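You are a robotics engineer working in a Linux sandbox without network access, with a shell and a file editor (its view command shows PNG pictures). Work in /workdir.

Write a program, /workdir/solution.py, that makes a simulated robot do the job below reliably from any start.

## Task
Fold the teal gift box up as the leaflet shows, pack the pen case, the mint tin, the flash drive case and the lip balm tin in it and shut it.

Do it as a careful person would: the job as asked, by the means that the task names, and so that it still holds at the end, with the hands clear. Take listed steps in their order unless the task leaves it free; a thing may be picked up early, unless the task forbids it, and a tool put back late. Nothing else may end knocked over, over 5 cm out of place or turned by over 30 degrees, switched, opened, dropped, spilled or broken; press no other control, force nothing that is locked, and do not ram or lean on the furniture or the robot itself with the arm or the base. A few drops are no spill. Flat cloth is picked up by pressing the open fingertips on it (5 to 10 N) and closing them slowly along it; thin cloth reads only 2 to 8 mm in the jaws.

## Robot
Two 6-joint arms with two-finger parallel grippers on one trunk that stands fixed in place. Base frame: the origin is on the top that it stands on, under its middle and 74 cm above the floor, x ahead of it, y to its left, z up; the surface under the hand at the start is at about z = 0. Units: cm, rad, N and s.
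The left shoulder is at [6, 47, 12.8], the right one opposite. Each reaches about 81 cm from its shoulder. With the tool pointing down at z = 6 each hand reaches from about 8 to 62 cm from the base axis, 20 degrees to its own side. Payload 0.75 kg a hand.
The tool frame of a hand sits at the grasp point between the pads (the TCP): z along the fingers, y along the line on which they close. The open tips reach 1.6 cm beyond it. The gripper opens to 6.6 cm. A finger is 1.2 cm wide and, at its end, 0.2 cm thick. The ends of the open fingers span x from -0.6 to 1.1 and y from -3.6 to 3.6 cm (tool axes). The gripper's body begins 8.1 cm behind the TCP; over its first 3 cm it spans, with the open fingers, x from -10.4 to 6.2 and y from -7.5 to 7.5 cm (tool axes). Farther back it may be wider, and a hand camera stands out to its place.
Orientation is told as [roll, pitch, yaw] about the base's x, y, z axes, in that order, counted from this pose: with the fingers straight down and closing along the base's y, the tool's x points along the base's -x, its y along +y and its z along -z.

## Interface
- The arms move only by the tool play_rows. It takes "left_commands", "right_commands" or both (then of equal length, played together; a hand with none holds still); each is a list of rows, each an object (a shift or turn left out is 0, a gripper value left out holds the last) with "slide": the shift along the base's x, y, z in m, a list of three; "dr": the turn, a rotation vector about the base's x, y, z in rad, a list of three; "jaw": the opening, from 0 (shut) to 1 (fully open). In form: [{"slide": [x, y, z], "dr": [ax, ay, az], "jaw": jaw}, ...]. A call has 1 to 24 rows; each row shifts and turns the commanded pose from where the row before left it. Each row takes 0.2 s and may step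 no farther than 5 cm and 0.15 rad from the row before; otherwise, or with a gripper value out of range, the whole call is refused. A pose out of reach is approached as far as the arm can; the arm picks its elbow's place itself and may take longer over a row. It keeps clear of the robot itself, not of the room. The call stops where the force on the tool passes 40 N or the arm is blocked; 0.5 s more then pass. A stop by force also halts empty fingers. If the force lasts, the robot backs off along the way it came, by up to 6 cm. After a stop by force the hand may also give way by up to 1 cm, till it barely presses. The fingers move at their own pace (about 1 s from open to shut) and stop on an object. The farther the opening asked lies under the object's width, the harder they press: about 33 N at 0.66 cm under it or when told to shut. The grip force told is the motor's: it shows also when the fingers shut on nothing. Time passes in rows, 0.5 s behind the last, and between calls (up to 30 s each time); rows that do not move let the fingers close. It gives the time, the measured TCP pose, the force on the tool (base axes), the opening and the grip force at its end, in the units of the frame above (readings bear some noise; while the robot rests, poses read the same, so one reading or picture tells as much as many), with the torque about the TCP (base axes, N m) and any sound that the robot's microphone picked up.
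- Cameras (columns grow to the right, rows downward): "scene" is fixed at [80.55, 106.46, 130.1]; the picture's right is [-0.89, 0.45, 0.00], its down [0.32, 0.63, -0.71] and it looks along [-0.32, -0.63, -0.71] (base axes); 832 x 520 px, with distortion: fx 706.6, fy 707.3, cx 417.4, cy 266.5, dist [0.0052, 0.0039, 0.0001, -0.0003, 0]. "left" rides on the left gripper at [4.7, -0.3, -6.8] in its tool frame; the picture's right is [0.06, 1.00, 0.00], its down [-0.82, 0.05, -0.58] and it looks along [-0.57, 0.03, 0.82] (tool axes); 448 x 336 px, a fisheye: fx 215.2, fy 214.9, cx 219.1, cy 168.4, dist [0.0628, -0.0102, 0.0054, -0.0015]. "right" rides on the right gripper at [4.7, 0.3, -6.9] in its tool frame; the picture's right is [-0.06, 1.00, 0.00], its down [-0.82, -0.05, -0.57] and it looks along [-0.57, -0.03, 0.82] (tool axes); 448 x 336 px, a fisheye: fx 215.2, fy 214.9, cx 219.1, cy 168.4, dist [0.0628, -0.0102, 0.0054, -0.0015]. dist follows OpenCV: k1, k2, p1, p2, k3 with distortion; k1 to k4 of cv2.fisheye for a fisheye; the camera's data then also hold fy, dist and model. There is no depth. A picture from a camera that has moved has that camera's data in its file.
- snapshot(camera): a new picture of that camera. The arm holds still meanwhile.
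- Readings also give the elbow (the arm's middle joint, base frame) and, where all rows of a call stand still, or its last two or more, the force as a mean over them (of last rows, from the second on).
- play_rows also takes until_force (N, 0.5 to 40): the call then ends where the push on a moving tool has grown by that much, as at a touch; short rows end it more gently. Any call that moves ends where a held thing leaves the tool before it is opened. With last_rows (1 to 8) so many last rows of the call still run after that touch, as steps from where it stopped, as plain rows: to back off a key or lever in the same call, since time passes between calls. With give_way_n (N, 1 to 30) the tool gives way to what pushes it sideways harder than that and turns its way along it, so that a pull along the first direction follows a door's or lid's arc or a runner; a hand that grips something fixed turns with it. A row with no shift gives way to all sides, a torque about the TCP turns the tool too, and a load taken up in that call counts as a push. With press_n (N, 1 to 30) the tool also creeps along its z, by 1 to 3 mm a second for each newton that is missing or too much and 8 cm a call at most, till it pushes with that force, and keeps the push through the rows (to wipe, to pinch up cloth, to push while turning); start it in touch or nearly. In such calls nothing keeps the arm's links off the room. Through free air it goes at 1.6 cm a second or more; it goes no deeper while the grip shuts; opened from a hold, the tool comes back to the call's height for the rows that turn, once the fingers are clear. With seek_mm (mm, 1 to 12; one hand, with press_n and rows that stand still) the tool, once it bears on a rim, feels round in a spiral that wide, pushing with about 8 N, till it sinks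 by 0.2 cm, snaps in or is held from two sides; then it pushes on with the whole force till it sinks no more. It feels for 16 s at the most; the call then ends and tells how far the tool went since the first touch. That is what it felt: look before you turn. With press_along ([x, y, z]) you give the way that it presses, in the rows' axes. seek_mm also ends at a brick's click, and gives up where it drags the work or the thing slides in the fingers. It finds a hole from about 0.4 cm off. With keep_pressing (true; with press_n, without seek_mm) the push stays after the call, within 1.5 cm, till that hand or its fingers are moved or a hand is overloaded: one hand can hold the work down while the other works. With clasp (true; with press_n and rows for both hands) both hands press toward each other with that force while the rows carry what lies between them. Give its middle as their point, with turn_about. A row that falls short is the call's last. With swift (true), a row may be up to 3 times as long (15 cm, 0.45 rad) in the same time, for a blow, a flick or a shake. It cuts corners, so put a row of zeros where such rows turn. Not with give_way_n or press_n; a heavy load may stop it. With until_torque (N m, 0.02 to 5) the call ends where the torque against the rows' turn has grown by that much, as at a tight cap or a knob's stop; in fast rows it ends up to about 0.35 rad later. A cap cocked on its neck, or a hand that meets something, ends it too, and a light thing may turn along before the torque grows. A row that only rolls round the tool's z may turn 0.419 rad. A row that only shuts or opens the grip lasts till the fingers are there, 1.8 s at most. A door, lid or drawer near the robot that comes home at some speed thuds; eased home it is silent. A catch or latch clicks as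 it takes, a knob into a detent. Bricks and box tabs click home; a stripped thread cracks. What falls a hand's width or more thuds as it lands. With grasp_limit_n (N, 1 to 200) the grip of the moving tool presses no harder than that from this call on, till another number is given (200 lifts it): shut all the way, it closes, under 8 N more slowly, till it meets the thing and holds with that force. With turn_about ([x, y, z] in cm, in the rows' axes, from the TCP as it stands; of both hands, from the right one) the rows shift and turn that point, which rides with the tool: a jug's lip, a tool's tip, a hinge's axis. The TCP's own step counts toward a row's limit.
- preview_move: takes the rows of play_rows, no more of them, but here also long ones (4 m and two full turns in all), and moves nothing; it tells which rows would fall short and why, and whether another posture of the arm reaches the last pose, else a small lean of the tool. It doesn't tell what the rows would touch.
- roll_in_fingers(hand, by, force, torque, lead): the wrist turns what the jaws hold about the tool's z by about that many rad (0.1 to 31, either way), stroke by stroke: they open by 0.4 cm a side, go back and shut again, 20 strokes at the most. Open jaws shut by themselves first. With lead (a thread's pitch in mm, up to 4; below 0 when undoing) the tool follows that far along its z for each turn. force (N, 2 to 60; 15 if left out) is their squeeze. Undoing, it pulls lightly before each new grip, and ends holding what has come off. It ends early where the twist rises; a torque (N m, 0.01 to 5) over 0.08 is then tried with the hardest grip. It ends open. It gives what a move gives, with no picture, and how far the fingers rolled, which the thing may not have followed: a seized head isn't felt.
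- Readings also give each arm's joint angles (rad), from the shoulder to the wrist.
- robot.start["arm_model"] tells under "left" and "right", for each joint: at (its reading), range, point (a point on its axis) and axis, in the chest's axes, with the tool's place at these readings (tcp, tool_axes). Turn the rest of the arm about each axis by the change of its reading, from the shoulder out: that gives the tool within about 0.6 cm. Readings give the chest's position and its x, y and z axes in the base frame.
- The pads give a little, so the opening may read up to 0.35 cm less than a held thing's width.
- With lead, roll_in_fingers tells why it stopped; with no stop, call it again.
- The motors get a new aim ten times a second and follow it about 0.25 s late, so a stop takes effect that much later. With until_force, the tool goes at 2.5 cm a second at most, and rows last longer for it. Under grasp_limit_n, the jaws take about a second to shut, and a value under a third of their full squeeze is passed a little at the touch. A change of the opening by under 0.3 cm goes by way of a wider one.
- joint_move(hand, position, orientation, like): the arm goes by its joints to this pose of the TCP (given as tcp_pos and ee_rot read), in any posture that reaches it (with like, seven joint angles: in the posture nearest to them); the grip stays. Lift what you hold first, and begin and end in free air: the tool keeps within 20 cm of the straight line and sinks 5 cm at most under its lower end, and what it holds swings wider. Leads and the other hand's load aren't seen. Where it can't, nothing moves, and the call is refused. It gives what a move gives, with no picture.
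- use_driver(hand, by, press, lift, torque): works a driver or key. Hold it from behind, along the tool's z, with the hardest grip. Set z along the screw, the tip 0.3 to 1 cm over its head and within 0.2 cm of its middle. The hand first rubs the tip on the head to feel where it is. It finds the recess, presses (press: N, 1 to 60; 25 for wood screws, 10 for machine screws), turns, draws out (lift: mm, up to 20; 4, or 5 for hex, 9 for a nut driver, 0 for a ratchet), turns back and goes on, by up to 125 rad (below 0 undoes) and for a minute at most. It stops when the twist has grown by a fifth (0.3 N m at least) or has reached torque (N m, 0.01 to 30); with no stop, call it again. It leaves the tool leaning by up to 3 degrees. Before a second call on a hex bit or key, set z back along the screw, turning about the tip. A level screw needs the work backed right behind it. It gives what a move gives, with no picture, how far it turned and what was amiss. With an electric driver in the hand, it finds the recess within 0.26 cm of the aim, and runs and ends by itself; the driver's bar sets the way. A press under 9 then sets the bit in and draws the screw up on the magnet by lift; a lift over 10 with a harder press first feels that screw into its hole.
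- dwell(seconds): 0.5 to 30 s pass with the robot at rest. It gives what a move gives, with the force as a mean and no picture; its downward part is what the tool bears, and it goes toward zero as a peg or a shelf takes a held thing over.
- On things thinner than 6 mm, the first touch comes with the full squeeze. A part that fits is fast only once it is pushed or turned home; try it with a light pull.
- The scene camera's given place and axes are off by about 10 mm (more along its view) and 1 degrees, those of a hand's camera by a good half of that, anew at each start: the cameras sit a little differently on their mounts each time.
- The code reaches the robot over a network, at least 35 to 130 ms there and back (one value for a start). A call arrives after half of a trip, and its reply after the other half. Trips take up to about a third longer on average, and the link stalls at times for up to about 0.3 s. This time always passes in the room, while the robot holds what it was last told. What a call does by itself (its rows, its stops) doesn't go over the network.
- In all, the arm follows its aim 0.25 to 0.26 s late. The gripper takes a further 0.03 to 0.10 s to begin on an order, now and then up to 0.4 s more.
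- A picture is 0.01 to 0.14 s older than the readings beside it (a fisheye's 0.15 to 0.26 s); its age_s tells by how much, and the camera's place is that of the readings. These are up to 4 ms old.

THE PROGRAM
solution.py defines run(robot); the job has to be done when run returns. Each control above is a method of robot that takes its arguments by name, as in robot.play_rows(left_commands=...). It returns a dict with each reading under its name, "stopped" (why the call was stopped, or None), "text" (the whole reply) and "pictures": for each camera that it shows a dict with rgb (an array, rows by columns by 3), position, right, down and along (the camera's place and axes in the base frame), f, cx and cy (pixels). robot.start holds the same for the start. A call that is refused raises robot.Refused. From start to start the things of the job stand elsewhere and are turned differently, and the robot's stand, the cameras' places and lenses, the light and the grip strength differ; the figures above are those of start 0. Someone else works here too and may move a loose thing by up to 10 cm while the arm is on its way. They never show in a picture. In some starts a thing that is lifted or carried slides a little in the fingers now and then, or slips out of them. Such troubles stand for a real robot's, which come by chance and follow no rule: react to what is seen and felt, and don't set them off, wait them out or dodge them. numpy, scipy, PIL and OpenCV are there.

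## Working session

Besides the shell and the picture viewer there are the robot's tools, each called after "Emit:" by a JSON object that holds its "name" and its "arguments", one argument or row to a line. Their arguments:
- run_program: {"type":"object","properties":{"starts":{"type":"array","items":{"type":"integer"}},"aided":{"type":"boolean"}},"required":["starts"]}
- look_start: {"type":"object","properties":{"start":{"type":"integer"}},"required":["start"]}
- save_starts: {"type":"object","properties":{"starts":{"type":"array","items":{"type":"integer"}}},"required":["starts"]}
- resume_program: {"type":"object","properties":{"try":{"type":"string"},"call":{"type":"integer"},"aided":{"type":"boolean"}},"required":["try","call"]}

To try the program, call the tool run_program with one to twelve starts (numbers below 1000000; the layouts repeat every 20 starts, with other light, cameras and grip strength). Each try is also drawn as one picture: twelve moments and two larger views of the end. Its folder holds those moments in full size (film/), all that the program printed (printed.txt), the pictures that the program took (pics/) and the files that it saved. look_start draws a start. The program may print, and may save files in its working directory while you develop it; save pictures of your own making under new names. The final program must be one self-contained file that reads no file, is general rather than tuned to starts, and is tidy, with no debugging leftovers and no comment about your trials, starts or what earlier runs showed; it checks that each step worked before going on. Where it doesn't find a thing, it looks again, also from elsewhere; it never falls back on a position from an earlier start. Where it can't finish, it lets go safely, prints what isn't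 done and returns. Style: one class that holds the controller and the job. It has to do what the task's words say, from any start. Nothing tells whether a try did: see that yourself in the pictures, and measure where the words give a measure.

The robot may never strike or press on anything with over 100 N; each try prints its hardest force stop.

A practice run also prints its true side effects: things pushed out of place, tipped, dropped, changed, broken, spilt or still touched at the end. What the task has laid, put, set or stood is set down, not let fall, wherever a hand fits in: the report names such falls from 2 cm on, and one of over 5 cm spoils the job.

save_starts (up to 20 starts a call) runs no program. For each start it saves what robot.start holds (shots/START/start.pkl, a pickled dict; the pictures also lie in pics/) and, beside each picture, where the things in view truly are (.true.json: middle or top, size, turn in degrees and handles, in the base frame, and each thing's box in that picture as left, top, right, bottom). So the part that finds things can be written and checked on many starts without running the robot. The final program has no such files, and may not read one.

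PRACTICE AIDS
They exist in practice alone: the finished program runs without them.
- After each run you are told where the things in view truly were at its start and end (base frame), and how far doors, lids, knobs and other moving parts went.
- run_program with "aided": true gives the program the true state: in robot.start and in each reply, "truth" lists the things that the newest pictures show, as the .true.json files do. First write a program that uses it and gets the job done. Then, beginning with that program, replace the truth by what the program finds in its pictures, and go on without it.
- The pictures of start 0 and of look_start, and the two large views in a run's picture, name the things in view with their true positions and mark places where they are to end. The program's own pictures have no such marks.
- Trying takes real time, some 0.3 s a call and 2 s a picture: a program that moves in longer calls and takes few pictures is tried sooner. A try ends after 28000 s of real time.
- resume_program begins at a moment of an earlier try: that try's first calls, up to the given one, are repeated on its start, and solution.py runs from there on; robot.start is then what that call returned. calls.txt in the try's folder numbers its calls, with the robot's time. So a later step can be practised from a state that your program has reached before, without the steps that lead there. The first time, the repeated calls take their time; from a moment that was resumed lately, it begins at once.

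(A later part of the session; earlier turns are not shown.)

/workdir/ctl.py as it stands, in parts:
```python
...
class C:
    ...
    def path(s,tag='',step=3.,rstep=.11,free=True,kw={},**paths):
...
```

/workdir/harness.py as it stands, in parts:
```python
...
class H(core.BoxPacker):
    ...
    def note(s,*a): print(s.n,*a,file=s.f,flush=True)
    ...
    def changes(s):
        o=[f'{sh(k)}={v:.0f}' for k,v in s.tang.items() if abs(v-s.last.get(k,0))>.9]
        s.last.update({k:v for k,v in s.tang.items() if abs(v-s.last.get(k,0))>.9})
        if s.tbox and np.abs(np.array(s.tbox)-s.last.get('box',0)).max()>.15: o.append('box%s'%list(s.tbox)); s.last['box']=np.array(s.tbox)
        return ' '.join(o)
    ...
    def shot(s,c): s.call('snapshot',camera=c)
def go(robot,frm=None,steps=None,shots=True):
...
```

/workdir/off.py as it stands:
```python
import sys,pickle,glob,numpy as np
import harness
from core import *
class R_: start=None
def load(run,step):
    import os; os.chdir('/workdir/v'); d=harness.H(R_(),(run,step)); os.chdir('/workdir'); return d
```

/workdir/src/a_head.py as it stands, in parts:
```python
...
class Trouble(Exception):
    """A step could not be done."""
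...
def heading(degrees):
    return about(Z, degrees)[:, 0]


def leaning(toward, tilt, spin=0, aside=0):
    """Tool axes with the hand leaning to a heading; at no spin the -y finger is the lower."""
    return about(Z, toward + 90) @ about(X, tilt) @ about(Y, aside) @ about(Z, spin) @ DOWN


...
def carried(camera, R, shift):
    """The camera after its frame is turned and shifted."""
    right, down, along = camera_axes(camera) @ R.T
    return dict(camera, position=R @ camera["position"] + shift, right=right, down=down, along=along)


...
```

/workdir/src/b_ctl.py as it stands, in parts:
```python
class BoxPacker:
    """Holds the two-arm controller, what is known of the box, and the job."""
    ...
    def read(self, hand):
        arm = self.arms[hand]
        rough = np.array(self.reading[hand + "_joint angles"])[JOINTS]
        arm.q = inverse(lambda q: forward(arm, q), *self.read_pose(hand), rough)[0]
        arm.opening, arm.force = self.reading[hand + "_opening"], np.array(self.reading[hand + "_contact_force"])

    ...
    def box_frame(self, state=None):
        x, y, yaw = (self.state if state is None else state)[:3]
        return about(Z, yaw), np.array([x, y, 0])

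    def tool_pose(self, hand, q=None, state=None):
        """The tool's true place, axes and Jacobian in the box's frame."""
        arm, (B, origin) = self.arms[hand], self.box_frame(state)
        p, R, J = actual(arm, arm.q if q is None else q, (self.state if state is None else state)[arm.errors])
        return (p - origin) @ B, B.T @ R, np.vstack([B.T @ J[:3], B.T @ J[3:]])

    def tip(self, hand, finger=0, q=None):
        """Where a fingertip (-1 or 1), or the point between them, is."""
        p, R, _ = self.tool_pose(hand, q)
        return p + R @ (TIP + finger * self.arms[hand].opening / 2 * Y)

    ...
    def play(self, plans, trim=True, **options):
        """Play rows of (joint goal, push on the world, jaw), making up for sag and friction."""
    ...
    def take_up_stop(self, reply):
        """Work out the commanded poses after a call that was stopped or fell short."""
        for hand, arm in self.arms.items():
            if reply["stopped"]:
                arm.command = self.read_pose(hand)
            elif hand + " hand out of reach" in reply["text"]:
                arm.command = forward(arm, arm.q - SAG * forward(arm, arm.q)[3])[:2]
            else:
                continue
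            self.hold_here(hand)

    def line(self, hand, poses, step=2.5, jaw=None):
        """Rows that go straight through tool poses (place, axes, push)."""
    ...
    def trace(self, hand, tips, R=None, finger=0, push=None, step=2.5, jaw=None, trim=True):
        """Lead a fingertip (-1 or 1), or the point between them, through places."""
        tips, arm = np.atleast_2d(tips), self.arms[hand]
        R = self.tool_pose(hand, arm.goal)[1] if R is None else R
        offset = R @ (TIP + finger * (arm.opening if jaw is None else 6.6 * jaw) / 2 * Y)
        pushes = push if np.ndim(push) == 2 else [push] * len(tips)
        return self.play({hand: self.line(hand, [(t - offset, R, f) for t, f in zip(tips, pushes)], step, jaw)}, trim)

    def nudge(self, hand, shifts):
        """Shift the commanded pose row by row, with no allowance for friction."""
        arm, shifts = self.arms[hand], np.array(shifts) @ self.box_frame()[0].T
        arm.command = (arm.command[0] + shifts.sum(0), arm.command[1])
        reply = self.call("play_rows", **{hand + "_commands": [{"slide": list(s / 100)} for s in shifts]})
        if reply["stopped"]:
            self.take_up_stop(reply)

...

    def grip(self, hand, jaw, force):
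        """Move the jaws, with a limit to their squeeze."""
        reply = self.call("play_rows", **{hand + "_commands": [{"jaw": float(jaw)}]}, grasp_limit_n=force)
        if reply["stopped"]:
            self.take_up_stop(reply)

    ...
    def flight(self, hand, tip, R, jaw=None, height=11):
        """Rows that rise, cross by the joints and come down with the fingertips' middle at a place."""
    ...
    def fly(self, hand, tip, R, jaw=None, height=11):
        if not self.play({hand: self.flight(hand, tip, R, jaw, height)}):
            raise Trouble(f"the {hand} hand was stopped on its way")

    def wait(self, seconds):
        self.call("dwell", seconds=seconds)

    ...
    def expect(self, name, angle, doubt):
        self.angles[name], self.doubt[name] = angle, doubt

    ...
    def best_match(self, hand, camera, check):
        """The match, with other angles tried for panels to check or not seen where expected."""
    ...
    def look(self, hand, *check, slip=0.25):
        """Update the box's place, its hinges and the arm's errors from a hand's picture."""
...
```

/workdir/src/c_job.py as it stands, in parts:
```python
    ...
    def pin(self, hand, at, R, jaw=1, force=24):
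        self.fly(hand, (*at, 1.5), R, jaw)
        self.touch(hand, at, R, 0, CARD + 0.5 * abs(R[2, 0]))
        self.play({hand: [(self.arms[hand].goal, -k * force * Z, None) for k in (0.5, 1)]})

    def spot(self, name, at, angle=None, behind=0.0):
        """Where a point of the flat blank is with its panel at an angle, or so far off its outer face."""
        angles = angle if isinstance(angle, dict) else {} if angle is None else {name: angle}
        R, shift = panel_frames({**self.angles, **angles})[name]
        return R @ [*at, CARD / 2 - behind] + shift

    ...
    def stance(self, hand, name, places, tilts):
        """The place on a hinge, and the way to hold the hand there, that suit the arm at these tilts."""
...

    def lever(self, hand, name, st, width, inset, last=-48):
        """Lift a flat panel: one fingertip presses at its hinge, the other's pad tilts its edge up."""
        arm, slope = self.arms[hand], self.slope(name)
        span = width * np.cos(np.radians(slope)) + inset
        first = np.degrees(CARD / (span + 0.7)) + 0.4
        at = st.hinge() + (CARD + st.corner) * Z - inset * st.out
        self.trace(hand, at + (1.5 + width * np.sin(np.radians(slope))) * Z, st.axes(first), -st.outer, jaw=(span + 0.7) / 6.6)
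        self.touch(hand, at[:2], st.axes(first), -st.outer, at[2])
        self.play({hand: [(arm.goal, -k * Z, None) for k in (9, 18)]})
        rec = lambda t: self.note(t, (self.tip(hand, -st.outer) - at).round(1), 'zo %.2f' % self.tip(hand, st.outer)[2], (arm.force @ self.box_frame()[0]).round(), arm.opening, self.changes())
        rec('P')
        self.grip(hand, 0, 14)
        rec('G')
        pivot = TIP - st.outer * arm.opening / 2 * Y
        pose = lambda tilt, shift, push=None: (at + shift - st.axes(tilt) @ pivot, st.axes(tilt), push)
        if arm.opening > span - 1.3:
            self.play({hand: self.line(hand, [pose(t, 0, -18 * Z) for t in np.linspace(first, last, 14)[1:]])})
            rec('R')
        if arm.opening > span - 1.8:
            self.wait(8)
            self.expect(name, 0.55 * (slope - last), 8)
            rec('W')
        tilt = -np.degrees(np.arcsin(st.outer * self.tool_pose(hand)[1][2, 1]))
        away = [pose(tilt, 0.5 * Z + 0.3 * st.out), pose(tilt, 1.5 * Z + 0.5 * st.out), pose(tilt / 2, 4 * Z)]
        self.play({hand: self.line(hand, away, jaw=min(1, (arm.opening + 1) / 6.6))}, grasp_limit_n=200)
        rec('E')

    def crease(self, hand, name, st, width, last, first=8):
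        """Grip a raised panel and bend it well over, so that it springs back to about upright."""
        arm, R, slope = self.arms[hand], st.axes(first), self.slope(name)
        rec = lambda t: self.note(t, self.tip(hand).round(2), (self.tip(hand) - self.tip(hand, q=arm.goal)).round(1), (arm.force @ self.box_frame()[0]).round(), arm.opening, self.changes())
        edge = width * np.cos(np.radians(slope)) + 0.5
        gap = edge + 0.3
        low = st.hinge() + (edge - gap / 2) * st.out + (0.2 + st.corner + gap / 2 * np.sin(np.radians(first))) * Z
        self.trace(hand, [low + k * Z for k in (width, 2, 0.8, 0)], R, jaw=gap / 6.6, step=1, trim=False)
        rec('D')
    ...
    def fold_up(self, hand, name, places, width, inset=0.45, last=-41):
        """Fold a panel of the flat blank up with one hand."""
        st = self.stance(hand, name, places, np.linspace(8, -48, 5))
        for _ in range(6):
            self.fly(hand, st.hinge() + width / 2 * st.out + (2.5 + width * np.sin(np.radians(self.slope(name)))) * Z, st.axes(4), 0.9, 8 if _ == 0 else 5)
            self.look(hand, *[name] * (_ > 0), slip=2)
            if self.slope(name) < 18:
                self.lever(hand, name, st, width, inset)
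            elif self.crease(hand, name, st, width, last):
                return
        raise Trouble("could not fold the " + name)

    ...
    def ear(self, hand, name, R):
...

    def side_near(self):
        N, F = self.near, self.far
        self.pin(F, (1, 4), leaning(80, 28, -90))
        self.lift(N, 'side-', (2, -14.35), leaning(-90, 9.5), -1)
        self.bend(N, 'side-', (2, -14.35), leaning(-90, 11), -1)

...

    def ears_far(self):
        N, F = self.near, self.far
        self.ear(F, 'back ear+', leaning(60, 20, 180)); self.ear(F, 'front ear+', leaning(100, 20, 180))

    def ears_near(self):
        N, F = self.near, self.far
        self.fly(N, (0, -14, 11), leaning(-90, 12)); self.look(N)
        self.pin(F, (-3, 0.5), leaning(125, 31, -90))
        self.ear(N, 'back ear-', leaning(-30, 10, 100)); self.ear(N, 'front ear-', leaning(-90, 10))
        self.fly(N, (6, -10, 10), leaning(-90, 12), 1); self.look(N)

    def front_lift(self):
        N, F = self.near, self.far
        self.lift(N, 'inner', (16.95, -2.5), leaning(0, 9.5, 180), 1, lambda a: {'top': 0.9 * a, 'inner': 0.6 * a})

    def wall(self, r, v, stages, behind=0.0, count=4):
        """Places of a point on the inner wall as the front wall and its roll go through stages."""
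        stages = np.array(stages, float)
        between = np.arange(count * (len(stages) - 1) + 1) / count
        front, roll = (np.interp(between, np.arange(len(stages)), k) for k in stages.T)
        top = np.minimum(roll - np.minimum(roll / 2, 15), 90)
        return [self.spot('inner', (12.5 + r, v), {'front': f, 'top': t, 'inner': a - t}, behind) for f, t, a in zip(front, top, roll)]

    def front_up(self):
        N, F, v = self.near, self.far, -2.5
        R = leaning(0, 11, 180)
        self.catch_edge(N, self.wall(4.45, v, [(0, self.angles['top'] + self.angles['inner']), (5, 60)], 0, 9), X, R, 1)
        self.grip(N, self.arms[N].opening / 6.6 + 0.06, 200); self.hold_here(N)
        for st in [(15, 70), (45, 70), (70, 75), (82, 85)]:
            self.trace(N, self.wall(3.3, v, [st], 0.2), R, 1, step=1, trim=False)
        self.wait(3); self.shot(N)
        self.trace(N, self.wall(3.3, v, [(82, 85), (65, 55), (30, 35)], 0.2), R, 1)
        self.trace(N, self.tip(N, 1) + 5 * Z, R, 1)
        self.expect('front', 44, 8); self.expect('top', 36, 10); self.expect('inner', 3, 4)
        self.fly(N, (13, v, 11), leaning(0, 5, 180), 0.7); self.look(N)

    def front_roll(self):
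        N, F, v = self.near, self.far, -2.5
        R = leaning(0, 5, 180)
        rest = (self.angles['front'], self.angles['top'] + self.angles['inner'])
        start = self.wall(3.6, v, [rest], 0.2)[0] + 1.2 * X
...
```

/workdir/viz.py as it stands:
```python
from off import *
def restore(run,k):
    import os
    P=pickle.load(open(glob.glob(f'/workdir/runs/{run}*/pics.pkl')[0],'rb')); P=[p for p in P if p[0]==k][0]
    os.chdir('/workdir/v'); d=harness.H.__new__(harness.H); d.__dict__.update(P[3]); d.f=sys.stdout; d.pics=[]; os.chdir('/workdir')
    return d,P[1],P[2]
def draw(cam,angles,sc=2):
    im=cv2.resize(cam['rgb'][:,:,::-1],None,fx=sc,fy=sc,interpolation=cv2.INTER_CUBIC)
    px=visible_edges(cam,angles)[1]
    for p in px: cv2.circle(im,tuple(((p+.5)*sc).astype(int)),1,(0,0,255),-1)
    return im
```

Emit:
{"name": "run_program", "arguments": {
  "starts": [6,0],
  "aided": true
}}

```text
start 6: the program ran to its end; ended at 287 s after 127 calls; force stops 2, the hardest at 40 N; side effects: none; picture: runs/041_start6/film.png
truly, at the start (base frame, cm): teal gift box middle [20.0, -17.0, 0.2], turned 90.0 degrees; pen case middle [23.3, 23.2, 1.4], turned -73.0 degrees; teal gift box inside top [19.8, -17.0, 0.3], turned 90.0 degrees; mint tin middle [14.9, 25.2, 1.3], turned -73.0 degrees; flash drive case middle [17.4, 16.9, 1.4], turned -73.0 degrees; lip balm tin middle [8.8, 18.8, 1.4], turned -73.0 degrees; teal gift box right front ear middle [29.7, -5.0, 0.2], turned to -0.0 degrees (shut 90.0, open 0.0); teal gift box inner wall middle [34.8, -17.0, 0.2], turned to 0.0 degrees (shut 90.0, open 0.0); teal gift box wall top middle [32.2, -17.0, 0.2], turned to -0.0 degrees (shut 90.0, open 0.0); teal gift box front wall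 middle [29.5, -17.0, 0.2], turned to -0.0 degrees (shut 90.0, open 0.0); teal gift box right side middle [20.0, -5.0, 0.2], turned to 0.0 degrees (shut 90.0, open 0.0); gift tray middle [15.7, 20.9, 0.6], turned -73.0 degrees; teal gift box right back ear middle [10.5, -5.0, 0.2], turned to 0.0 degrees (shut 90.0, open 0.0); teal gift box left front ear middle [29.7, -29.0, 0.2], turned to -0.0 degrees (shut 90.0, open 0.0); teal gift box back wall middle [10.4, -17.0, 0.2], turned to -0.0 degrees (shut 90.0, open 0.0); teal gift box left side middle [20.0, -29.0, 0.2], turned to 0.0 degrees (shut 90.0, open 0.0)
truly, at the end (base frame, cm): teal gift box middle [20.5, -17.4, 0.2], turned 91.0 degrees; pen case middle [23.3, 23.2, 1.4], turned -73.0 degrees; teal gift box inside top [20.3, -17.4, 0.3], turned 91.0 degrees; mint tin middle [14.9, 25.2, 1.3], turned -73.0 degrees; flash drive case middle [17.4, 16.9, 1.4], turned -73.0 degrees; lip balm tin middle [8.8, 18.8, 1.4], turned -73.0 degrees; teal gift box inner wall middle [33.6, -17.1, 2.4], turned to 74.4 degrees (shut 90.0, open 0.0); teal gift box wall top middle [32.7, -17.1, 0.2], turned to 0.4 degrees (shut 90.0, open 0.0); teal gift box front wall middle [30.0, -17.2, 0.2], turned to -0.1 degrees (shut 90.0, open 0.0); teal gift box left front ear middle [30.4, -27.5, 2.4], turned to -0.1 degrees (shut 90.0, open 0.0); teal gift box right front ear middle [30.0, -6.9, 2.4], turned to 0.0 degrees (shut 90.0, open 0.0); teal gift box left side middle [20.7, -27.7, 2.4], turned to 73.8 degrees (shut 90.0, open 0.0); teal gift box right side middle [20.2, -7.1, 2.4], turned to 74.4 degrees (shut 90.0, open 0.0); teal gift box back wall middle [10.9, -17.6, 0.2], turned to 0.0 degrees (shut 90.0, open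 0.0); teal gift box left back ear middle [11.2, -27.9, 2.4], turned to 0.1 degrees (shut 90.0, open 0.0); teal gift box right back ear middle [10.8, -7.3, 2.4], turned to 0.2 degrees (shut 90.0, open 0.0)
truly, parts that move: teal gift box right front ear turns from 90 (shut) to 0 (open) degrees: -0 at the start, -0 to 0.5 on the way, 0 at the end; teal gift box inner wall turns from 90 (shut) to 0 (open) degrees: 0 at the start, 0 to 128.3 on the way, 74.4 at the end; teal gift box wall top turns from 90 (shut) to 0 (open) degrees: -0 at the start, -0.8 to 7.4 on the way, 0.4 at the end; teal gift box front wall turns from 90 (shut) to 0 (open) degrees: -0 at the start, -0.2 to 0.8 on the way, -0.1 at the end; teal gift box right side turns from 90 (shut) to 0 (open) degrees: 0 at the start, 0 to 131.4 on the way, 74.4 at the end; teal gift box right back ear turns from 90 (shut) to 0 (open) degrees: 0 at the start, 0 to 0.2 on the way, 0.2 at the end; teal gift box left front ear turns from 90 (shut) to 0 (open) degrees: -0 at the start, -0.2 to 0.1 on the way, -0.1 at the end; teal gift box back wall turns from 90 (shut) to 0 (open) degrees: -0 at the start, -0.5 to 0.1 on the way, 0 at the end

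start 0: the program ran to its end; ended at 227 s after 99 calls; force stops 0; side effects: none; picture: runs/041_start0/film.png
truly, at the start (base frame, cm): teal gift box middle [30.0, -12.0, 0.2], turned 90.0 degrees; pen case middle [23.4, 33.9, 1.4], turned -22.0 degrees; teal gift box inside top [29.8, -12.0, 0.3], turned 90.0 degrees; mint tin middle [16.7, 28.5, 1.3], turned -22.0 degrees; flash drive case middle [24.7, 25.4, 1.4], turned -22.0 degrees; lip balm tin middle [17.9, 19.8, 1.4], turned -22.0 degrees; teal gift box left front ear middle [39.7, -24.0, 0.2], turned to -0.0 degrees (shut 90.0, open 0.0); teal gift box left side middle [30.0, -24.0, 0.2], turned to 0.0 degrees (shut 90.0, open 0.0); teal gift box left back ear middle [20.5, -24.0, 0.2], turned to 0.0 degrees (shut 90.0, open 0.0); gift tray middle [20.5, 26.5, 0.6], turned -22.0 degrees; teal gift box front wall middle [39.5, -12.0, 0.2], turned to -0.0 degrees (shut 90.0, open 0.0); teal gift box wall top middle [42.2, -12.0, 0.2], turned to -0.0 degrees (shut 90.0, open 0.0); teal gift box inner wall middle [44.8, -12.0, 0.2], turned to 0.0 degrees (shut 90.0, open 0.0); teal gift box left lid wing middle [11.1, -23.0, 0.2], turned to 0.0 degrees (shut 90.0, open 0.0); teal gift box back wall middle [20.4, -12.0, 0.2], turned to -0.0 degrees (shut 90.0, open 0.0)
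truly, at the end (base frame, cm): teal gift box middle [29.7, -12.6, 0.2], turned 88.0 degrees; pen case middle [23.4, 33.9, 1.4], turned -22.0 degrees; teal gift box inside top [29.5, -12.6, 0.3], turned 88.0 degrees; mint tin middle [16.7, 28.5, 1.3], turned -22.0 degrees; flash drive case middle [24.7, 25.4, 1.4], turned -22.0 degrees; lip balm tin middle [17.9, 19.8, 1.4], turned -22.0 degrees; teal gift box inner wall middle [42.8, -13.0, 2.5], turned to 72.3 degrees (shut 90.0, open 0.0); teal gift box wall top middle [41.9, -13.0, 0.3], turned to 1.1 degrees (shut 90.0, open 0.0); teal gift box front wall middle [39.2, -12.9, 0.2], turned to 1.1 degrees (shut 90.0, open 0.0); teal gift box left front ear middle [39.1, -23.2, 2.4], turned to -0.0 degrees (shut 90.0, open 0.0); teal gift box right front ear middle [39.7, -2.6, 2.4], turned to -0.3 degrees (shut 90.0, open 0.0); teal gift box left side middle [29.3, -22.9, 2.4], turned to 74.0 degrees (shut 90.0, open 0.0); teal gift box right side middle [30.0, -2.3, 2.4], turned to 74.3 degrees (shut 90.0, open 0.0); teal gift box back wall middle [20.1, -12.3, 0.2], turned to 0.0 degrees (shut 90.0, open 0.0); teal gift box left back ear middle [19.9, -22.6, 2.4], turned to 0.1 degrees (shut 90.0, open 0.0); teal gift box right back ear middle [20.5, -2.0, 2.4], turned to 0.1 degrees (shut 90.0, open 0.0)
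truly, parts that move: teal gift box left front ear turns from 90 (shut) to 0 (open) degrees: -0 at the start, -0 to -0 on the way, -0 at the end; teal gift box left side turns from 90 (shut) to 0 (open) degrees: 0 at the start, 0 to 130.6 on the way, 74 at the end; teal gift box left back ear turns from 90 (shut) to 0 (open) degrees: 0 at the start, 0 to 0.1 on the way, 0.1 at the end; teal gift box front wall turns from 90 (shut) to 0 (open) degrees: -0 at the start, -0.3 to 1.4 on the way, 1.1 at the end; teal gift box wall top turns from 90 (shut) to 0 (open) degrees: -0 at the start, -1.1 to 8.2 on the way, 1.1 at the end; teal gift box inner wall turns from 90 (shut) to 0 (open) degrees: 0 at the start, 0 to 127.7 on the way, 72.3 at the end; teal gift box left lid wing turns from 90 (shut) to 0 (open) degrees: 0 at the start, 0 to 0 on the way, 0 at the end; teal gift box back wall turns from 90 (shut) to 0 (open) degrees: -0 at the start, -0.6 to 0.1 on the way, 0 at the end
```

```bash
cd /workdir; S=sides ./L 2
```

```text
## runs/041_start0
15 ===== sides 17.1
17 stance side- 1.0 (0, -9.65) 180 0
20 look r  170/180 d [-0.2  -0.06 -0.03]  
24 touch right 0.15 [-2.4 -0.6  9.9]
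25 P [ 0.1 -0.2 -0. ] zo -0.06 [ 5.  7. 20.] 5.8 
26 G [ 0.  -0.7 -0.1] zo -0.01 [ 0.  2. 17.] 4.77 box[30.0, -12.4, 0.2, 90.0, 0]
27 R [ 0.1 -0.3  0.1] zo 3.62 [ -4. -12.  21.] 4.36 
28 wait box[30.2, -11.6, 0.2, 89.0, 0]
28 W [ 0.1 -0.1  0.1] zo 3.67 [-2. -9. 20.] 4.37 
29 fold_up  s-=26
29 E [0.1 0.4 3.9] zo 6.42 [ 3.  6. -1.] 5.34 
32 look r  146/170 d [-0.04 -0.4   0.02] s-=25~2(26) ['be+']
33 D [  0.16 -11.83   0.89] [0.2 0.1 0.3] [-0. -0.  4.] 5.05 
34 C [  0.37 -10.22   2.51] [ 0.4 -0.3  0.6] [-4. -9. 18.] 0.85 
35 C [  0.37 -10.     2.69] [ 0.4 -0.   0.2] [ 1. -0. 10.] 0.73 
36 R [ 0.36 -7.29  2.63] [-0.   0.6  0.6] [-3.  1. 14.] 0.18 
37 wait s-=131
37 W [ 0.37 -7.35  2.53] [-0.   0.6  0.5] [-2.  1. 13.] 0.19 
40 E [  0.35 -11.38   7.77] [-0.1  0.1  0.3] [ 1.  1. -4.] 2.31 
40 stance side+ 0.41 (-3, 9.65) 180 0
44 look r  144/153 d [-0.2  -0.34  0.11]  
48 touch right 0.25 [-1.2 -2.2  6.6]
49 P [-0.1  0.1  0. ] zo -0.04 [ 2.  5. 20.] 5.78 
50 G [-0.1  1.  -0.1] zo -0.02 [ 4.  9. 18.] 4.39 box[30.5, -10.9, 0.2, 90.0, 0]
51 R [-0.2  0.3  0.7] zo 1.55 [-1. -1.  3.] 0.71 
52 E [-0.   1.3  4.7] zo 5.65 [-3. -6. -1.] 1.65 
55 look r  90/109 d [0.4  1.03 0.09]  
56 D [-3.14 12.    0.81] [-0.1  0.   0.2] [1. 1. 2.] 5.26 
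57 C [-3.18 10.14  3.04] [-0.2  0.3  1.2] [ 3.  7. 11.] 0.53 
58 fold_up  s+=74 box[30.5, -12.9, 0.2, 90.0, 0]
58 C [-3.05  9.85  3.26] [-0.1 -0.2  0.2] [ -5. -10.   6.] 0.27 
59 fold_up  s+=130 box[30.4, -12.8, 0.2, 91.0, 0]
59 R [-3.15  7.1   2.65] [-0.1 -0.2  0.2] [3. 1. 5.] 0.2 
60 wait box[30.3, -12.9, 0.2, 90.0, 0]
60 W [-3.15  7.01  2.66] [-0.1 -0.3  0.2] [2. 3. 0.] 0.2 
61 fold_up  s+=74 box[30.4, -12.5, 0.2, 91.0, 0]
63 E [-3.05 11.21  7.87] [ 0.  -0.2  0.1] [ -4. -11.  -2.] 2.27 
63 ===== inner 142.5
63 stance inner 0.75 (12.5, -2) 0 0
66 look r  110/111 d [-0.24  0.32  0.01] s+=79~3(74) 
70 touch right 0.07 [ 0.4 -0.5  4.7]
71 P [-0.  -0.1 -0. ] zo -0.03 [ 7.  6. 18.] 5.38 
72 G [ 0.3 -0.1 -0.1] zo -0.04 [ 6.  5. 19.] 4.56 box[30.6, -12.6, 0.2, 91.0, 0]
73 R [ 0.3 -0.4  0.1] zo 1.49 [-2. -0. 12.] 1.55 
74 E [ 0.9 -0.1  4.5] zo 5.86 [-5. -5. -0.] 2.59 
77 look r  106/111 d [0.11 0.35 0.02] s+=80~3(74) 
83 touch right 0.03 [0.8 0.4 6.3]
84 P [ 0.  -0.2 -0. ] zo -0.05 [ 5.  7. 19.] 5.38 
85 G [ 0.6 -0.2 -0.1] zo -0.06 [ 6.  6. 16.] 4.35 box[30.7, -12.7, 0.2, 89.0, 0]
86 R [-0.1 -0.4  0.2] zo 3.53 [ 1. -1. 18.] 4.13 
87 wait top=4 inner=52
87 W [-0.1 -0.4  0.2] zo 3.51 [ 3. -1. 19.] 4.13 
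88 fold_up  top=-0 inner=27
88 E [-0.4 -0.   4.1] zo 6.44 [-5. -5.  0.] 5.13 
91 look r  99/103 d [0.49 0.66 0.02] inner=26~2(27) 
92 D [14.68 -1.99  0.91] [0.1 0.  0.4] [0. 2. 2.] 4.85 
93 C [12.76 -1.9   2.95] [0.  0.1 1. ] [3. 2. 8.] 0.22 
94 fold_up  top=8
94 C [12.6  -1.98  2.99] [-0.3  0.   0. ] [-6. -4.  4.] 0.21 
95 fold_up  inner=122 box[29.3, -12.7, 0.2, 88.0, 0]
95 R [10.12 -2.11  2.38] [-0.2 -0.1  0.1] [2. 3. 9.] 0.2 
96 wait top=4 inner=128
96 W [10.06 -2.14  2.3 ] [-0.3 -0.2 -0. ] [-1.  2. 10.] 0.21 
97 fold_up  front=1 top=1 inner=72 box[29.6, -12.6, 0.2, 88.0, 0]
99 E [14.21 -1.94  7.69] [0.  0.  0.2] [-8. -6. -2.] 2.28 
99 ===== end 227.1
## runs/041_start6
15 ===== sides 18.7
17 stance side- 1.0 (0, -9.65) 180 0
20 look r  174/178 d [-0.15 -0.05 -0.04]  
24 touch right 0.05 [-0.4  0.5 13.7]
25 P [ 0.1 -0.1  0. ] zo -0.01 [-0.  3. 28.] 5.88 
26   TXT ['stopped in row 1 (right hand): the force on the tool passed its limit at 40 N (the readings are from after the stop); the commanded pose is
26 G [0.1 0.  0.1] zo 0.01 [-1.  0. -1.] 6.32 
27 R [-0.2 -0.4 -0. ] zo 3.83 [-2. -8. 11.] 4.87 
28 W [-0.2 -0.3 -0. ] zo 3.84 [-2. -7. 10.] 4.86 
29 E [ 0.3 -0.1  4.3] zo 6.95 [ 1.  5. -1.] 5.85 
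32 look r  175/180 d [ 0.14 -0.48 -0.  ] s-=-1~2(0) 
37 touch right 0.05 [-0.5 -3.1 17.4]
38 P [-0.  -0.1 -0. ] zo -0.07 [ 4.  5. 18.] 5.82 
39   TXT ['stopped in row 1 (right hand): the force on the tool passed its limit at 40 N (the readings are from after the stop); the commanded pose is
39 G [ 0.  -0.6  0. ] zo -0.02 [-0. -0. -1.] 5.17 
40 R [-0.1 -0.3 -0. ] zo 3.44 [-1. -8. 14.] 4.34 
41 W [-0.1 -0.2 -0.1] zo 3.42 [-1. -6. 14.] 4.34 
42 E [0.1 0.1 4.2] zo 6.73 [ 3.  6. -1.] 5.36 
45 look r  168/173 d [-0.04 -0.56  0.03] s-=-0~3(0) 
51 touch right 0.01 [-0.3 -1.4 21.3]
52 P [-0.1 -0.  -0. ] zo -0.05 [ 2.  2. 19.] 5.83 
53 G [-0.1 -0.7 -0.1] zo -0.07 [ 3. -1. 20.] 4.7 box[19.9, -16.3, 0.2, 90.0, 0]
54 R [-0.1 -0.2  0. ] zo 3.51 [ -2. -11.  20.] 4.36 
55 W [-0.1 -0.1  0. ] zo 3.53 [-2. -9. 18.] 4.33 
56 fold_up  s-=26
56 E [0.2 0.2 4.2] zo 6.61 [ 3.  6. -0.] 5.35 
59 look r  135/156 d [-0.06 -0.52  0.01] s-=26~2(26) 
60 D [  0.15 -11.86   0.71] [ 0.1 -0.   0.2] [2. 1. 4.] 5.04 
61 C [  0.23 -10.01   2.2 ] [ 0.2 -0.1  0.5] [ -2. -11.  15.] 1.08 
62 fold_up  s-=53
62 C [ 0.2  -9.75  2.47] [0.2 0.2 0.3] [ 2. -0.  6.] 0.84 
63 R [ 0.25 -7.35  2.43] [0.  0.5 0.5] [-1.  1. 18.] 0.21 
64 wait s-=131
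64 W [ 0.25 -7.33  2.39] [0.  0.5 0.5] [-1.  2. 16.] 0.21 
67 crease  box[20.7, -14.9, 0.2, 89.0, 0]
67 E [  0.59 -11.49   7.45] [ 0.1 -0.2  0.1] [-0.  0. -4.] 2.28 
67 stance side+ 0.73 (0, 9.65) 180 -12
71 look r  144/159 d [-0.42 -0.59  0.37]  
75 touch right 0.34 [1.4 0.9 8.7]
76 P [ 0.1  0.1 -0. ] zo 0.10 [ 2.  4. 20.] 5.75 
77 G [ 0.   1.1 -0.1] zo 0.10 [ 1.  6. 16.] 4.27 box[20.8, -14.6, 0.2, 90.0, 0]
78 R [-0.1  0.4 -0. ] zo 0.41 [-1.  1.  6.] 0.04 
79 E [0.1 1.3 4.7] zo 5.52 [-4. -6. -0.] 1.02 
82 look r  114/134 d [0.32 0.78 0.05]  
87 touch right 0.08 [ 1.8  1.6 10.3]
88 P [ 0.1  0.  -0. ] zo 0.07 [ 0.  1. 22.] 5.87 
89 G [ 0.1  1.  -0.1] zo 0.08 [-1.  4. 17.] 4.25 box[20.9, -15.4, 0.2, 92.0, 0]
90 R [ 0.1 -0.4  0.3] zo 3.65 [-3. -4. 24.] 3.99 
91 W [ 0.2 -0.4  0.3] zo 3.65 [-2. -2. 25.] 3.95 
92 fold_up  s+=25
92 E [-0.  -0.5  3.9] zo 6.28 [-4. -6. -1.] 4.96 
95 look r  108/120 d [0.2  1.06 0.03] s+=26~2(25) 
96 D [ 0.1  12.01  0.93] [0.1 0.2 0.3] [1. 2. 2.] 5.03 
97 C [ 0.11 10.13  2.89] [0.1 0.2 1. ] [0. 4. 9.] 0.35 
98 fold_up  s+=78
98 C [0.09 9.77 2.99] [ 0.1 -0.2  0.1] [-5. -8.  6.] 0.21 
99 fold_up  s+=130 box[21.1, -17.3, 0.2, 93.0, 0]
99 R [0.22 7.17 2.35] [ 0.1 -0.3  0. ] [ 1. -3. 10.] 0.16 
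100 wait s+=131
100 W [0.24 7.15 2.29] [ 0.1 -0.3 -0. ] [-1. -3. 13.] 0.16 
101 fold_up  s+=75 box[20.9, -17.3, 0.2, 92.0, 0]
103 E [ 1.3  11.06  7.33] [ 0.3 -0.   0. ] [-5. -9. -1.] 2.27 
103 ===== inner 224.1
103 stance inner 0.9 (12.5, -2) 0 0
106 look r  104/106 d [-0.23  0.55  0.03] s+=79~3(74) 
111 touch right -0.0 [ 1.1  1.6 10. ]
112 P [ 0.1 -0.   0. ] zo -0.02 [ 2.  3. 20.] 5.32 
113 G [ 0.8 -0.1 -0.1] zo -0.02 [ 1.  1. 17.] 4.2 box[21.3, -17.3, 0.2, 92.0, 0]
114 R [-0.1 -0.2  0.1] zo 3.49 [-2. -4. 25.] 4.17 
115 wait inner=49 top=1
115 W [-0.1 -0.2  0.1] zo 3.48 [-1. -2. 25.] 4.16 
116 fold_up  inner=25 top=-1
116 E [-0.3 -0.3  3.7] zo 6.05 [-5. -5. -0.] 5.16 
119 look r  110/112 d [0.41 0.38 0.02] inner=24~2(25) s+=76~3(74) 
120 D [14.82 -1.97  0.75] [0.2 0.  0.2] [2. 2. 2.] 4.86 
121 C [13.27 -1.93  2.84] [0.5 0.1 1.1] [ 4.  1. 14.] 0.42 
122 fold_up  inner=71 top=7
122 C [12.74 -1.93  2.98] [-0.1  0.1  0.1] [-6. -3.  7.] 0.22 
123 fold_up  inner=125 top=6
123 R [10.43 -2.07  2.36] [-0.  -0.2  0.1] [-1. -0. 11.] 0.18 
124 wait inner=128 top=4
124 W [10.38 -2.08  2.27] [-0.1 -0.2 -0. ] [ 0.  0. 12.] 0.18 
125 fold_up  inner=75 top=0 box[20.5, -17.4, 0.3, 91.0, 1]
127 E [14.19 -2.44  7.2 ] [-0.1 -0.4 -0.2] [-1. -0. -4.] 2.31 
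127 ===== end 287.3
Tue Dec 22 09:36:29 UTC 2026
```

```bash
cd /workdir; python3 - <<'EOF'
p='src/b_ctl.py'; s=open(p).read()
s=s.replace('''        if reply["stopped"]:
            self.take_up_stop(reply)

    def touch(''','''        if reply["stopped"]:
            self.take_up_stop(reply)
        return not reply["stopped"]

    def touch(''')
a=s.index('    def nudge('); b=s.index('    def grip(')
s=s[:a]+s[b:]
open(p,'w').write(s)
p='src/c_job.py'; s=open(p).read()
a=s.index('    def lever('); b=s.index('    def crease(')
s=s[:a]+'''    def lever(self, hand, name, st, span, inset, rim, last=-48):
        """Lift a panel: one fingertip presses at its hinge, the other's pad tilts its far end up.

        The pad bears at a span from the hinge; on its way down it passes a rim (out, up).
        """
        arm, slope, gap = self.arms[hand], self.slope(name), min(6.6, span + inset + 0.7)
        first = np.degrees(CARD / gap) + 0.4
        at = st.hinge() + (CARD + st.corner) * Z - inset * st.out
        wide = max(0.0, rim[0] + 0.5 + inset - gap) * st.out
        self.trace(hand, [at + wide + (rim[1] + k) * Z for k in (1.5, -1) if rim[1] + k > 1], st.axes(first), -st.outer, jaw=gap / 6.6)
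        self.touch(hand, at[:2], st.axes(first), -st.outer, at[2])
        self.play({hand: [(arm.goal, -9 * Z, None)]})
        rec = lambda t: self.note(t, (self.tip(hand, -st.outer) - at).round(1), 'zo %.2f' % self.tip(hand, st.outer)[2], (arm.force @ self.box_frame()[0]).round(), arm.opening, self.changes())
        rec('P')
        held = self.grip(hand, 0, 7.5) and arm.opening > span - 1.2
        rec('G')
        pivot = TIP - st.outer * min(arm.opening, span) / 2 * Y
        pose = lambda tilt, shift, push=None: (at + shift - st.axes(tilt) @ pivot, st.axes(tilt), push)
        if held:
            tilts = np.r_[first, first, np.linspace(first, last, 13)]
            held = self.play({hand: self.line(hand, [pose(t, 0, -18 * Z) for t in tilts], jaw=0)}, grasp_limit_n=14)
            rec('R')
        if held and arm.opening > span - 1.8:
            self.wait(8)
            self.expect(name, 0.55 * (slope - last), 8)
            rec('W')
        tilt = -np.degrees(np.arcsin(st.outer * self.tool_pose(hand)[1][2, 1]))
        away = [pose(tilt, 0.5 * Z + 0.3 * st.out), pose(tilt, 1.5 * Z + 0.5 * st.out), pose(tilt / 2, 4 * Z)]
        self.play({hand: self.line(hand, away, jaw=min(1, (arm.opening + 1) / 6.6))}, grasp_limit_n=200)
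        rec('E')

'''+s[b:]
s=s.replace('''                self.lever(hand, name, st, width, inset)''','''                rim = width * heading(self.slope(name))[:2]
                self.lever(hand, name, st, rim[0], inset, rim)''')
a=s.index('    def side_near(')
s=s[:a]+'''    def ears_far(self):
        N, F = self.near, self.far
        self.fly(N, (0, -6, 10), leaning(-90, 12, -90), 1); self.look(N, slip=2)
        self.pin(N, (0, -4), leaning(-90, 12, -90))
        self.fly(F, (0, 17, 9), leaning(90, 15, 180), 1); self.look(F)
        self.ear(F, 'back ear+', leaning(60, 20, 180)); self.ear(F, 'front ear+', leaning(100, 20, 180))

    def ears_near(self):
        N, F = self.near, self.far
        self.fly(N, (0, -16, 10), leaning(-90, 12)); self.look(N, slip=0.7)
        self.pin(F, (0, 3), leaning(90, 28, -90))
        self.ear(N, 'back ear-', leaning(-30, 10, 100)); self.ear(N, 'front ear-', leaning(-90, 10))
        self.play({N: self.flight(N, (6, -12, 10), leaning(-90, 12), 1), F: self.flight(F, (0, 28, 14), leaning(90, 10, -90), 1)})
        self.look(N, slip=0.7)

    def front(self):
        N = self.near
        st = self.stance(N, 'front', [(7.15, 0)], np.linspace(8, -48, 5))
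        for k in range(4):
            rim = self.spot('inner', (16.95, 0))[[0, 2]] - [7.15, 0]
            self.fly(N, st.hinge() + 3.3 * X + (rim[1] + 2) * Z, st.axes(4), 1, 9)
            self.look(N, *['front'] * (k > 0), slip=2)
            if self.angles['front'] > 20:
                return
            self.lever(N, 'front', st, self.spot('top', (12.5, 0))[0] - 7, 0.2, self.spot('inner', (16.95, 0))[[0, 2]] - [7.15, 0])
        raise Trouble('could not lift the front wall')

    def slide(self, place):
        """Draw the box over the table to a place in the base frame."""
        N = self.near
        R = leaning(-90, 8, -90)
        self.pin(N, (0, 0), R, force=10)
        B, origin = self.box_frame()
        shift = (np.array([*place, 0]) - origin) @ B
        self.trace(N, self.tip(N) + shift, R, push=-10 * Z, step=1.0)
        self.state[:2] = place
        self.trace(N, self.tip(N) + 8 * Z, R)
        self.look(N, slip=2)

    def move(self):
        self.slide((max(30, self.state[0] + 3), -16))

    def wall(self, r, v, stages, behind=0.0, count=4):
        """Places of a point on the inner wall as the front wall, its top and the inner wall go through stages."""
        stages = np.array(stages, float)
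        between = np.arange(count * (len(stages) - 1) + 1) / count
        steps = zip(*(np.interp(between, np.arange(len(stages)), k) for k in stages.T))
        return [self.spot('inner', (12.5 + r, v), dict(zip(('front', 'top', 'inner'), a)), behind) for a in steps]

    def roll(self):
        N, F, v = self.near, self.far, -1.0
        self.pin(F, (-3, 0.5), leaning(125, 31, -90))
        R = leaning(0, 15, 0)
        rest = [self.angles[n] for n in ('front', 'top', 'inner')]
        self.fly(N, self.wall(3.3, v, [rest], 1.2)[0] + 2 * X + 3 * Z, R, 4 / 6.6)
        self.look(N)
        rest = [self.angles[n] for n in ('front', 'top', 'inner')]
        rec = lambda t: (self.shot(N), self.note(t, (self.tip(N, 1) - self.tip(N, 1, self.arms[N].goal)).round(1), (self.arms[N].force @ self.box_frame()[0]).round(), self.arms[N].opening, self.reading[N + '_finger_force'], self.changes()))
        self.trace(N, self.wall(3.3, v, [rest], 1.0), R, 1, step=1)
        for st in [(60, 5, 80), (88, 10, 85)]:
            self.trace(N, self.wall(3.3, v, [rest, st], 0.2), R, 1, step=1, trim=False); rec(st); rest = st
        for st, tilt in [((90, 25, 87), 12), ((90, 42, 88), 9), ((90, 60, 89), 6), ((90, 76, 90), 3), ((90, 90, 90), 0)]:
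            inner, R = self.wall(3.3, v, [st], 0.15)[0], leaning(0, tilt, 0)
            jaw = (np.array([7.35, v, 3 if tilt < 7 else 4]) - inner) @ -R[:, 1] / 6.6
            if not self.play({N: self.line(N, [(inner - R @ (TIP + jaw * 3.3 * Y), R, None)], 0.4, jaw)}, False, grasp_limit_n=200): raise Trouble('stop')
            rec(st)
        self.grip(N, 0, 200); self.wait(1); rec('shut')
        self.grip(N, 0.4, 200); self.wait(1); rec('open')
        self.trace(N, self.tip(N) + 7 * Z)
        for n in ('front', 'top', 'inner', 'side+', 'side-', 'front ear+', 'front ear-'):
            self.expect(n, 90, 2)

    STEPS = 'find_blank sides ears_far ears_near inner front move roll'.split()
'''
open(p,'w').write(s)
EOF
cat > solution.py <<'EOF'
import sys; sys.path.insert(0,'/workdir')
import harness
def run(robot): harness.go(robot,frm=('041_start6','inner'),steps='ears_far ears_near inner front move roll'.split())
EOF
```

```text
(no output)
```

Emit:
{"name": "resume_program", "arguments": {
  "try": "041_start6",
  "call": 103,
  "aided": true
}}

```text
start 6: the program ran to its end; ended at 297 s after 36 calls; force stops 2, the hardest at 46 N; side effects: gift box is still touched; picture: runs/042_start6/film.png
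truly, at the start (base frame, cm): teal gift box middle [20.0, -17.0, 0.2], turned 90.0 degrees; pen case middle [23.3, 23.2, 1.4], turned -73.0 degrees; teal gift box inside top [19.8, -17.0, 0.3], turned 90.0 degrees; mint tin middle [14.9, 25.2, 1.3], turned -73.0 degrees; flash drive case middle [17.4, 16.9, 1.4], turned -73.0 degrees; lip balm tin middle [8.8, 18.8, 1.4], turned -73.0 degrees; teal gift box right front ear middle [29.7, -5.0, 0.2], turned to -0.0 degrees (shut 90.0, open 0.0); teal gift box inner wall middle [34.8, -17.0, 0.2], turned to 0.0 degrees (shut 90.0, open 0.0); teal gift box wall top middle [32.2, -17.0, 0.2], turned to -0.0 degrees (shut 90.0, open 0.0); teal gift box front wall middle [29.5, -17.0, 0.2], turned to -0.0 degrees (shut 90.0, open 0.0); teal gift box right side middle [20.0, -5.0, 0.2], turned to 0.0 degrees (shut 90.0, open 0.0); gift tray middle [15.7, 20.9, 0.6], turned -73.0 degrees; teal gift box right back ear middle [10.5, -5.0, 0.2], turned to 0.0 degrees (shut 90.0, open 0.0); teal gift box left front ear middle [29.7, -29.0, 0.2], turned to -0.0 degrees (shut 90.0, open 0.0); teal gift box back wall middle [10.4, -17.0, 0.2], turned to -0.0 degrees (shut 90.0, open 0.0); teal gift box left side middle [20.0, -29.0, 0.2], turned to 0.0 degrees (shut 90.0, open 0.0)
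truly, at the end (base frame, cm): teal gift box middle [18.7, -20.9, 0.2], turned 84.0 degrees; pen case middle [23.3, 23.2, 1.4], turned -73.0 degrees; teal gift box inside top [18.5, -20.9, 0.3], turned 84.0 degrees; mint tin middle [14.9, 25.2, 1.3], turned -73.0 degrees; flash drive case middle [17.4, 16.9, 1.4], turned -73.0 degrees; lip balm tin middle [8.8, 18.8, 1.4], turned -73.0 degrees; teal gift box left back ear middle [8.2, -30.3, 2.4], turned to -0.0 degrees (shut 90.0, open 0.0); teal gift box right side middle [19.7, -10.8, 2.5], turned to 77.8 degrees (shut 90.0, open 0.0); teal gift box left lid wing middle [-1.1, -29.9, 0.2], turned to 0.8 degrees (shut 90.0, open 0.0); teal gift box front wall middle [28.2, -21.9, 0.2], turned to 0.5 degrees (shut 90.0, open 0.0); teal gift box back wall middle [9.2, -19.9, 0.2], turned to 0.1 degrees (shut 90.0, open 0.0); teal gift box right front ear middle [29.4, -11.8, 2.5], turned to 1.4 degrees (shut 90.0, open 0.0); teal gift box left side middle [17.6, -31.2, 2.4], turned to 72.4 degrees (shut 90.0, open 0.0); teal gift box right back ear middle [10.3, -10.5, 2.6], turned to 14.6 degrees (shut 90.0, open 0.0); teal gift box wall top middle [30.8, -22.1, 0.2], turned to 0.1 degrees (shut 90.0, open 0.0); teal gift box inner wall middle [33.5, -22.4, 0.2], turned to 0.1 degrees (shut 90.0, open 0.0)
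truly, parts that move: teal gift box right front ear turns from 90 (shut) to 0 (open) degrees: -0 at the start, -0.7 to 1.4 on the way, 1.4 at the end; teal gift box inner wall turns from 90 (shut) to 0 (open) degrees: 0 at the start, 0 to 0.1 on the way, 0.1 at the end; teal gift box wall top turns from 90 (shut) to 0 (open) degrees: -0 at the start, -0 to 0.2 on the way, 0.1 at the end; teal gift box front wall turns from 90 (shut) to 0 (open) degrees: -0 at the start, -0 to 1.1 on the way, 0.5 at the end; teal gift box right side turns from 90 (shut) to 0 (open) degrees: 0 at the start, 0 to 131.1 on the way, 77.8 at the end; teal gift box right back ear turns from 90 (shut) to 0 (open) degrees: 0 at the start, 0 to 28.2 on the way, 14.6 at the end; teal gift box left front ear turns from 90 (shut) to 0 (open) degrees: -0 at the start, -0.4 to -0 on the way, -0.4 at the end; teal gift box back wall turns from 90 (shut) to 0 (open) degrees: -0 at the start, -2.7 to 0.2 on the way, 0.1 at the end
```

```bash
cd /workdir; S=ears_far ./L 1
```

```text
## runs/042_start6
103 ===== ears_far 224.1
106 look r  84/85 d [ 0.75  0.46 -0.07] s-=72~3(72) 
113 touch right -0.23 [ 1.  -3.4 16.3]
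117 look l  141/163 d [-0.12  0.05 -0.1 ] s+=73~2(74) s-=49~5(72) 
119   TXT ['stopped in row 13 (right hand): the force on the tool passed its limit at 46 N (the readings are from after the stop); the commanded pose 
119 ear  s+=99 be+=28 back=-3 lid=2 box[20.1, -17.3, 0.2, 91.0, 1]
123 ear  fe+=1 box[18.7, -21.0, 0.2, 84.0, 0]
125 ===== ears_near 271.8
128 look r BAD 56/133 d [ 2.63  2.16 -0.  ] fe+=81~12(1) be+=81~12(15) s-=45~5(72) ['front', 's+', 'base', 'inner', 'top', 'fe-']
128 look r  124/138 d [ 3.41  2.27 -0.03] fe+=81~12(1) be+=81~12(15) s-=73~2(72) ['fe-']
133 touch left 0.05 [ 1.  -3.6  4.6]
136   TXT ["right hand out of reach, approached as far as the arm can: row 15 (row 15: the arm would meet the robot's body; short by 0.4 cm and 0.0 ra
136 ear  back=0
136 TROUBLE the right hand was stopped on its way
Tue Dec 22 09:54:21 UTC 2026
```

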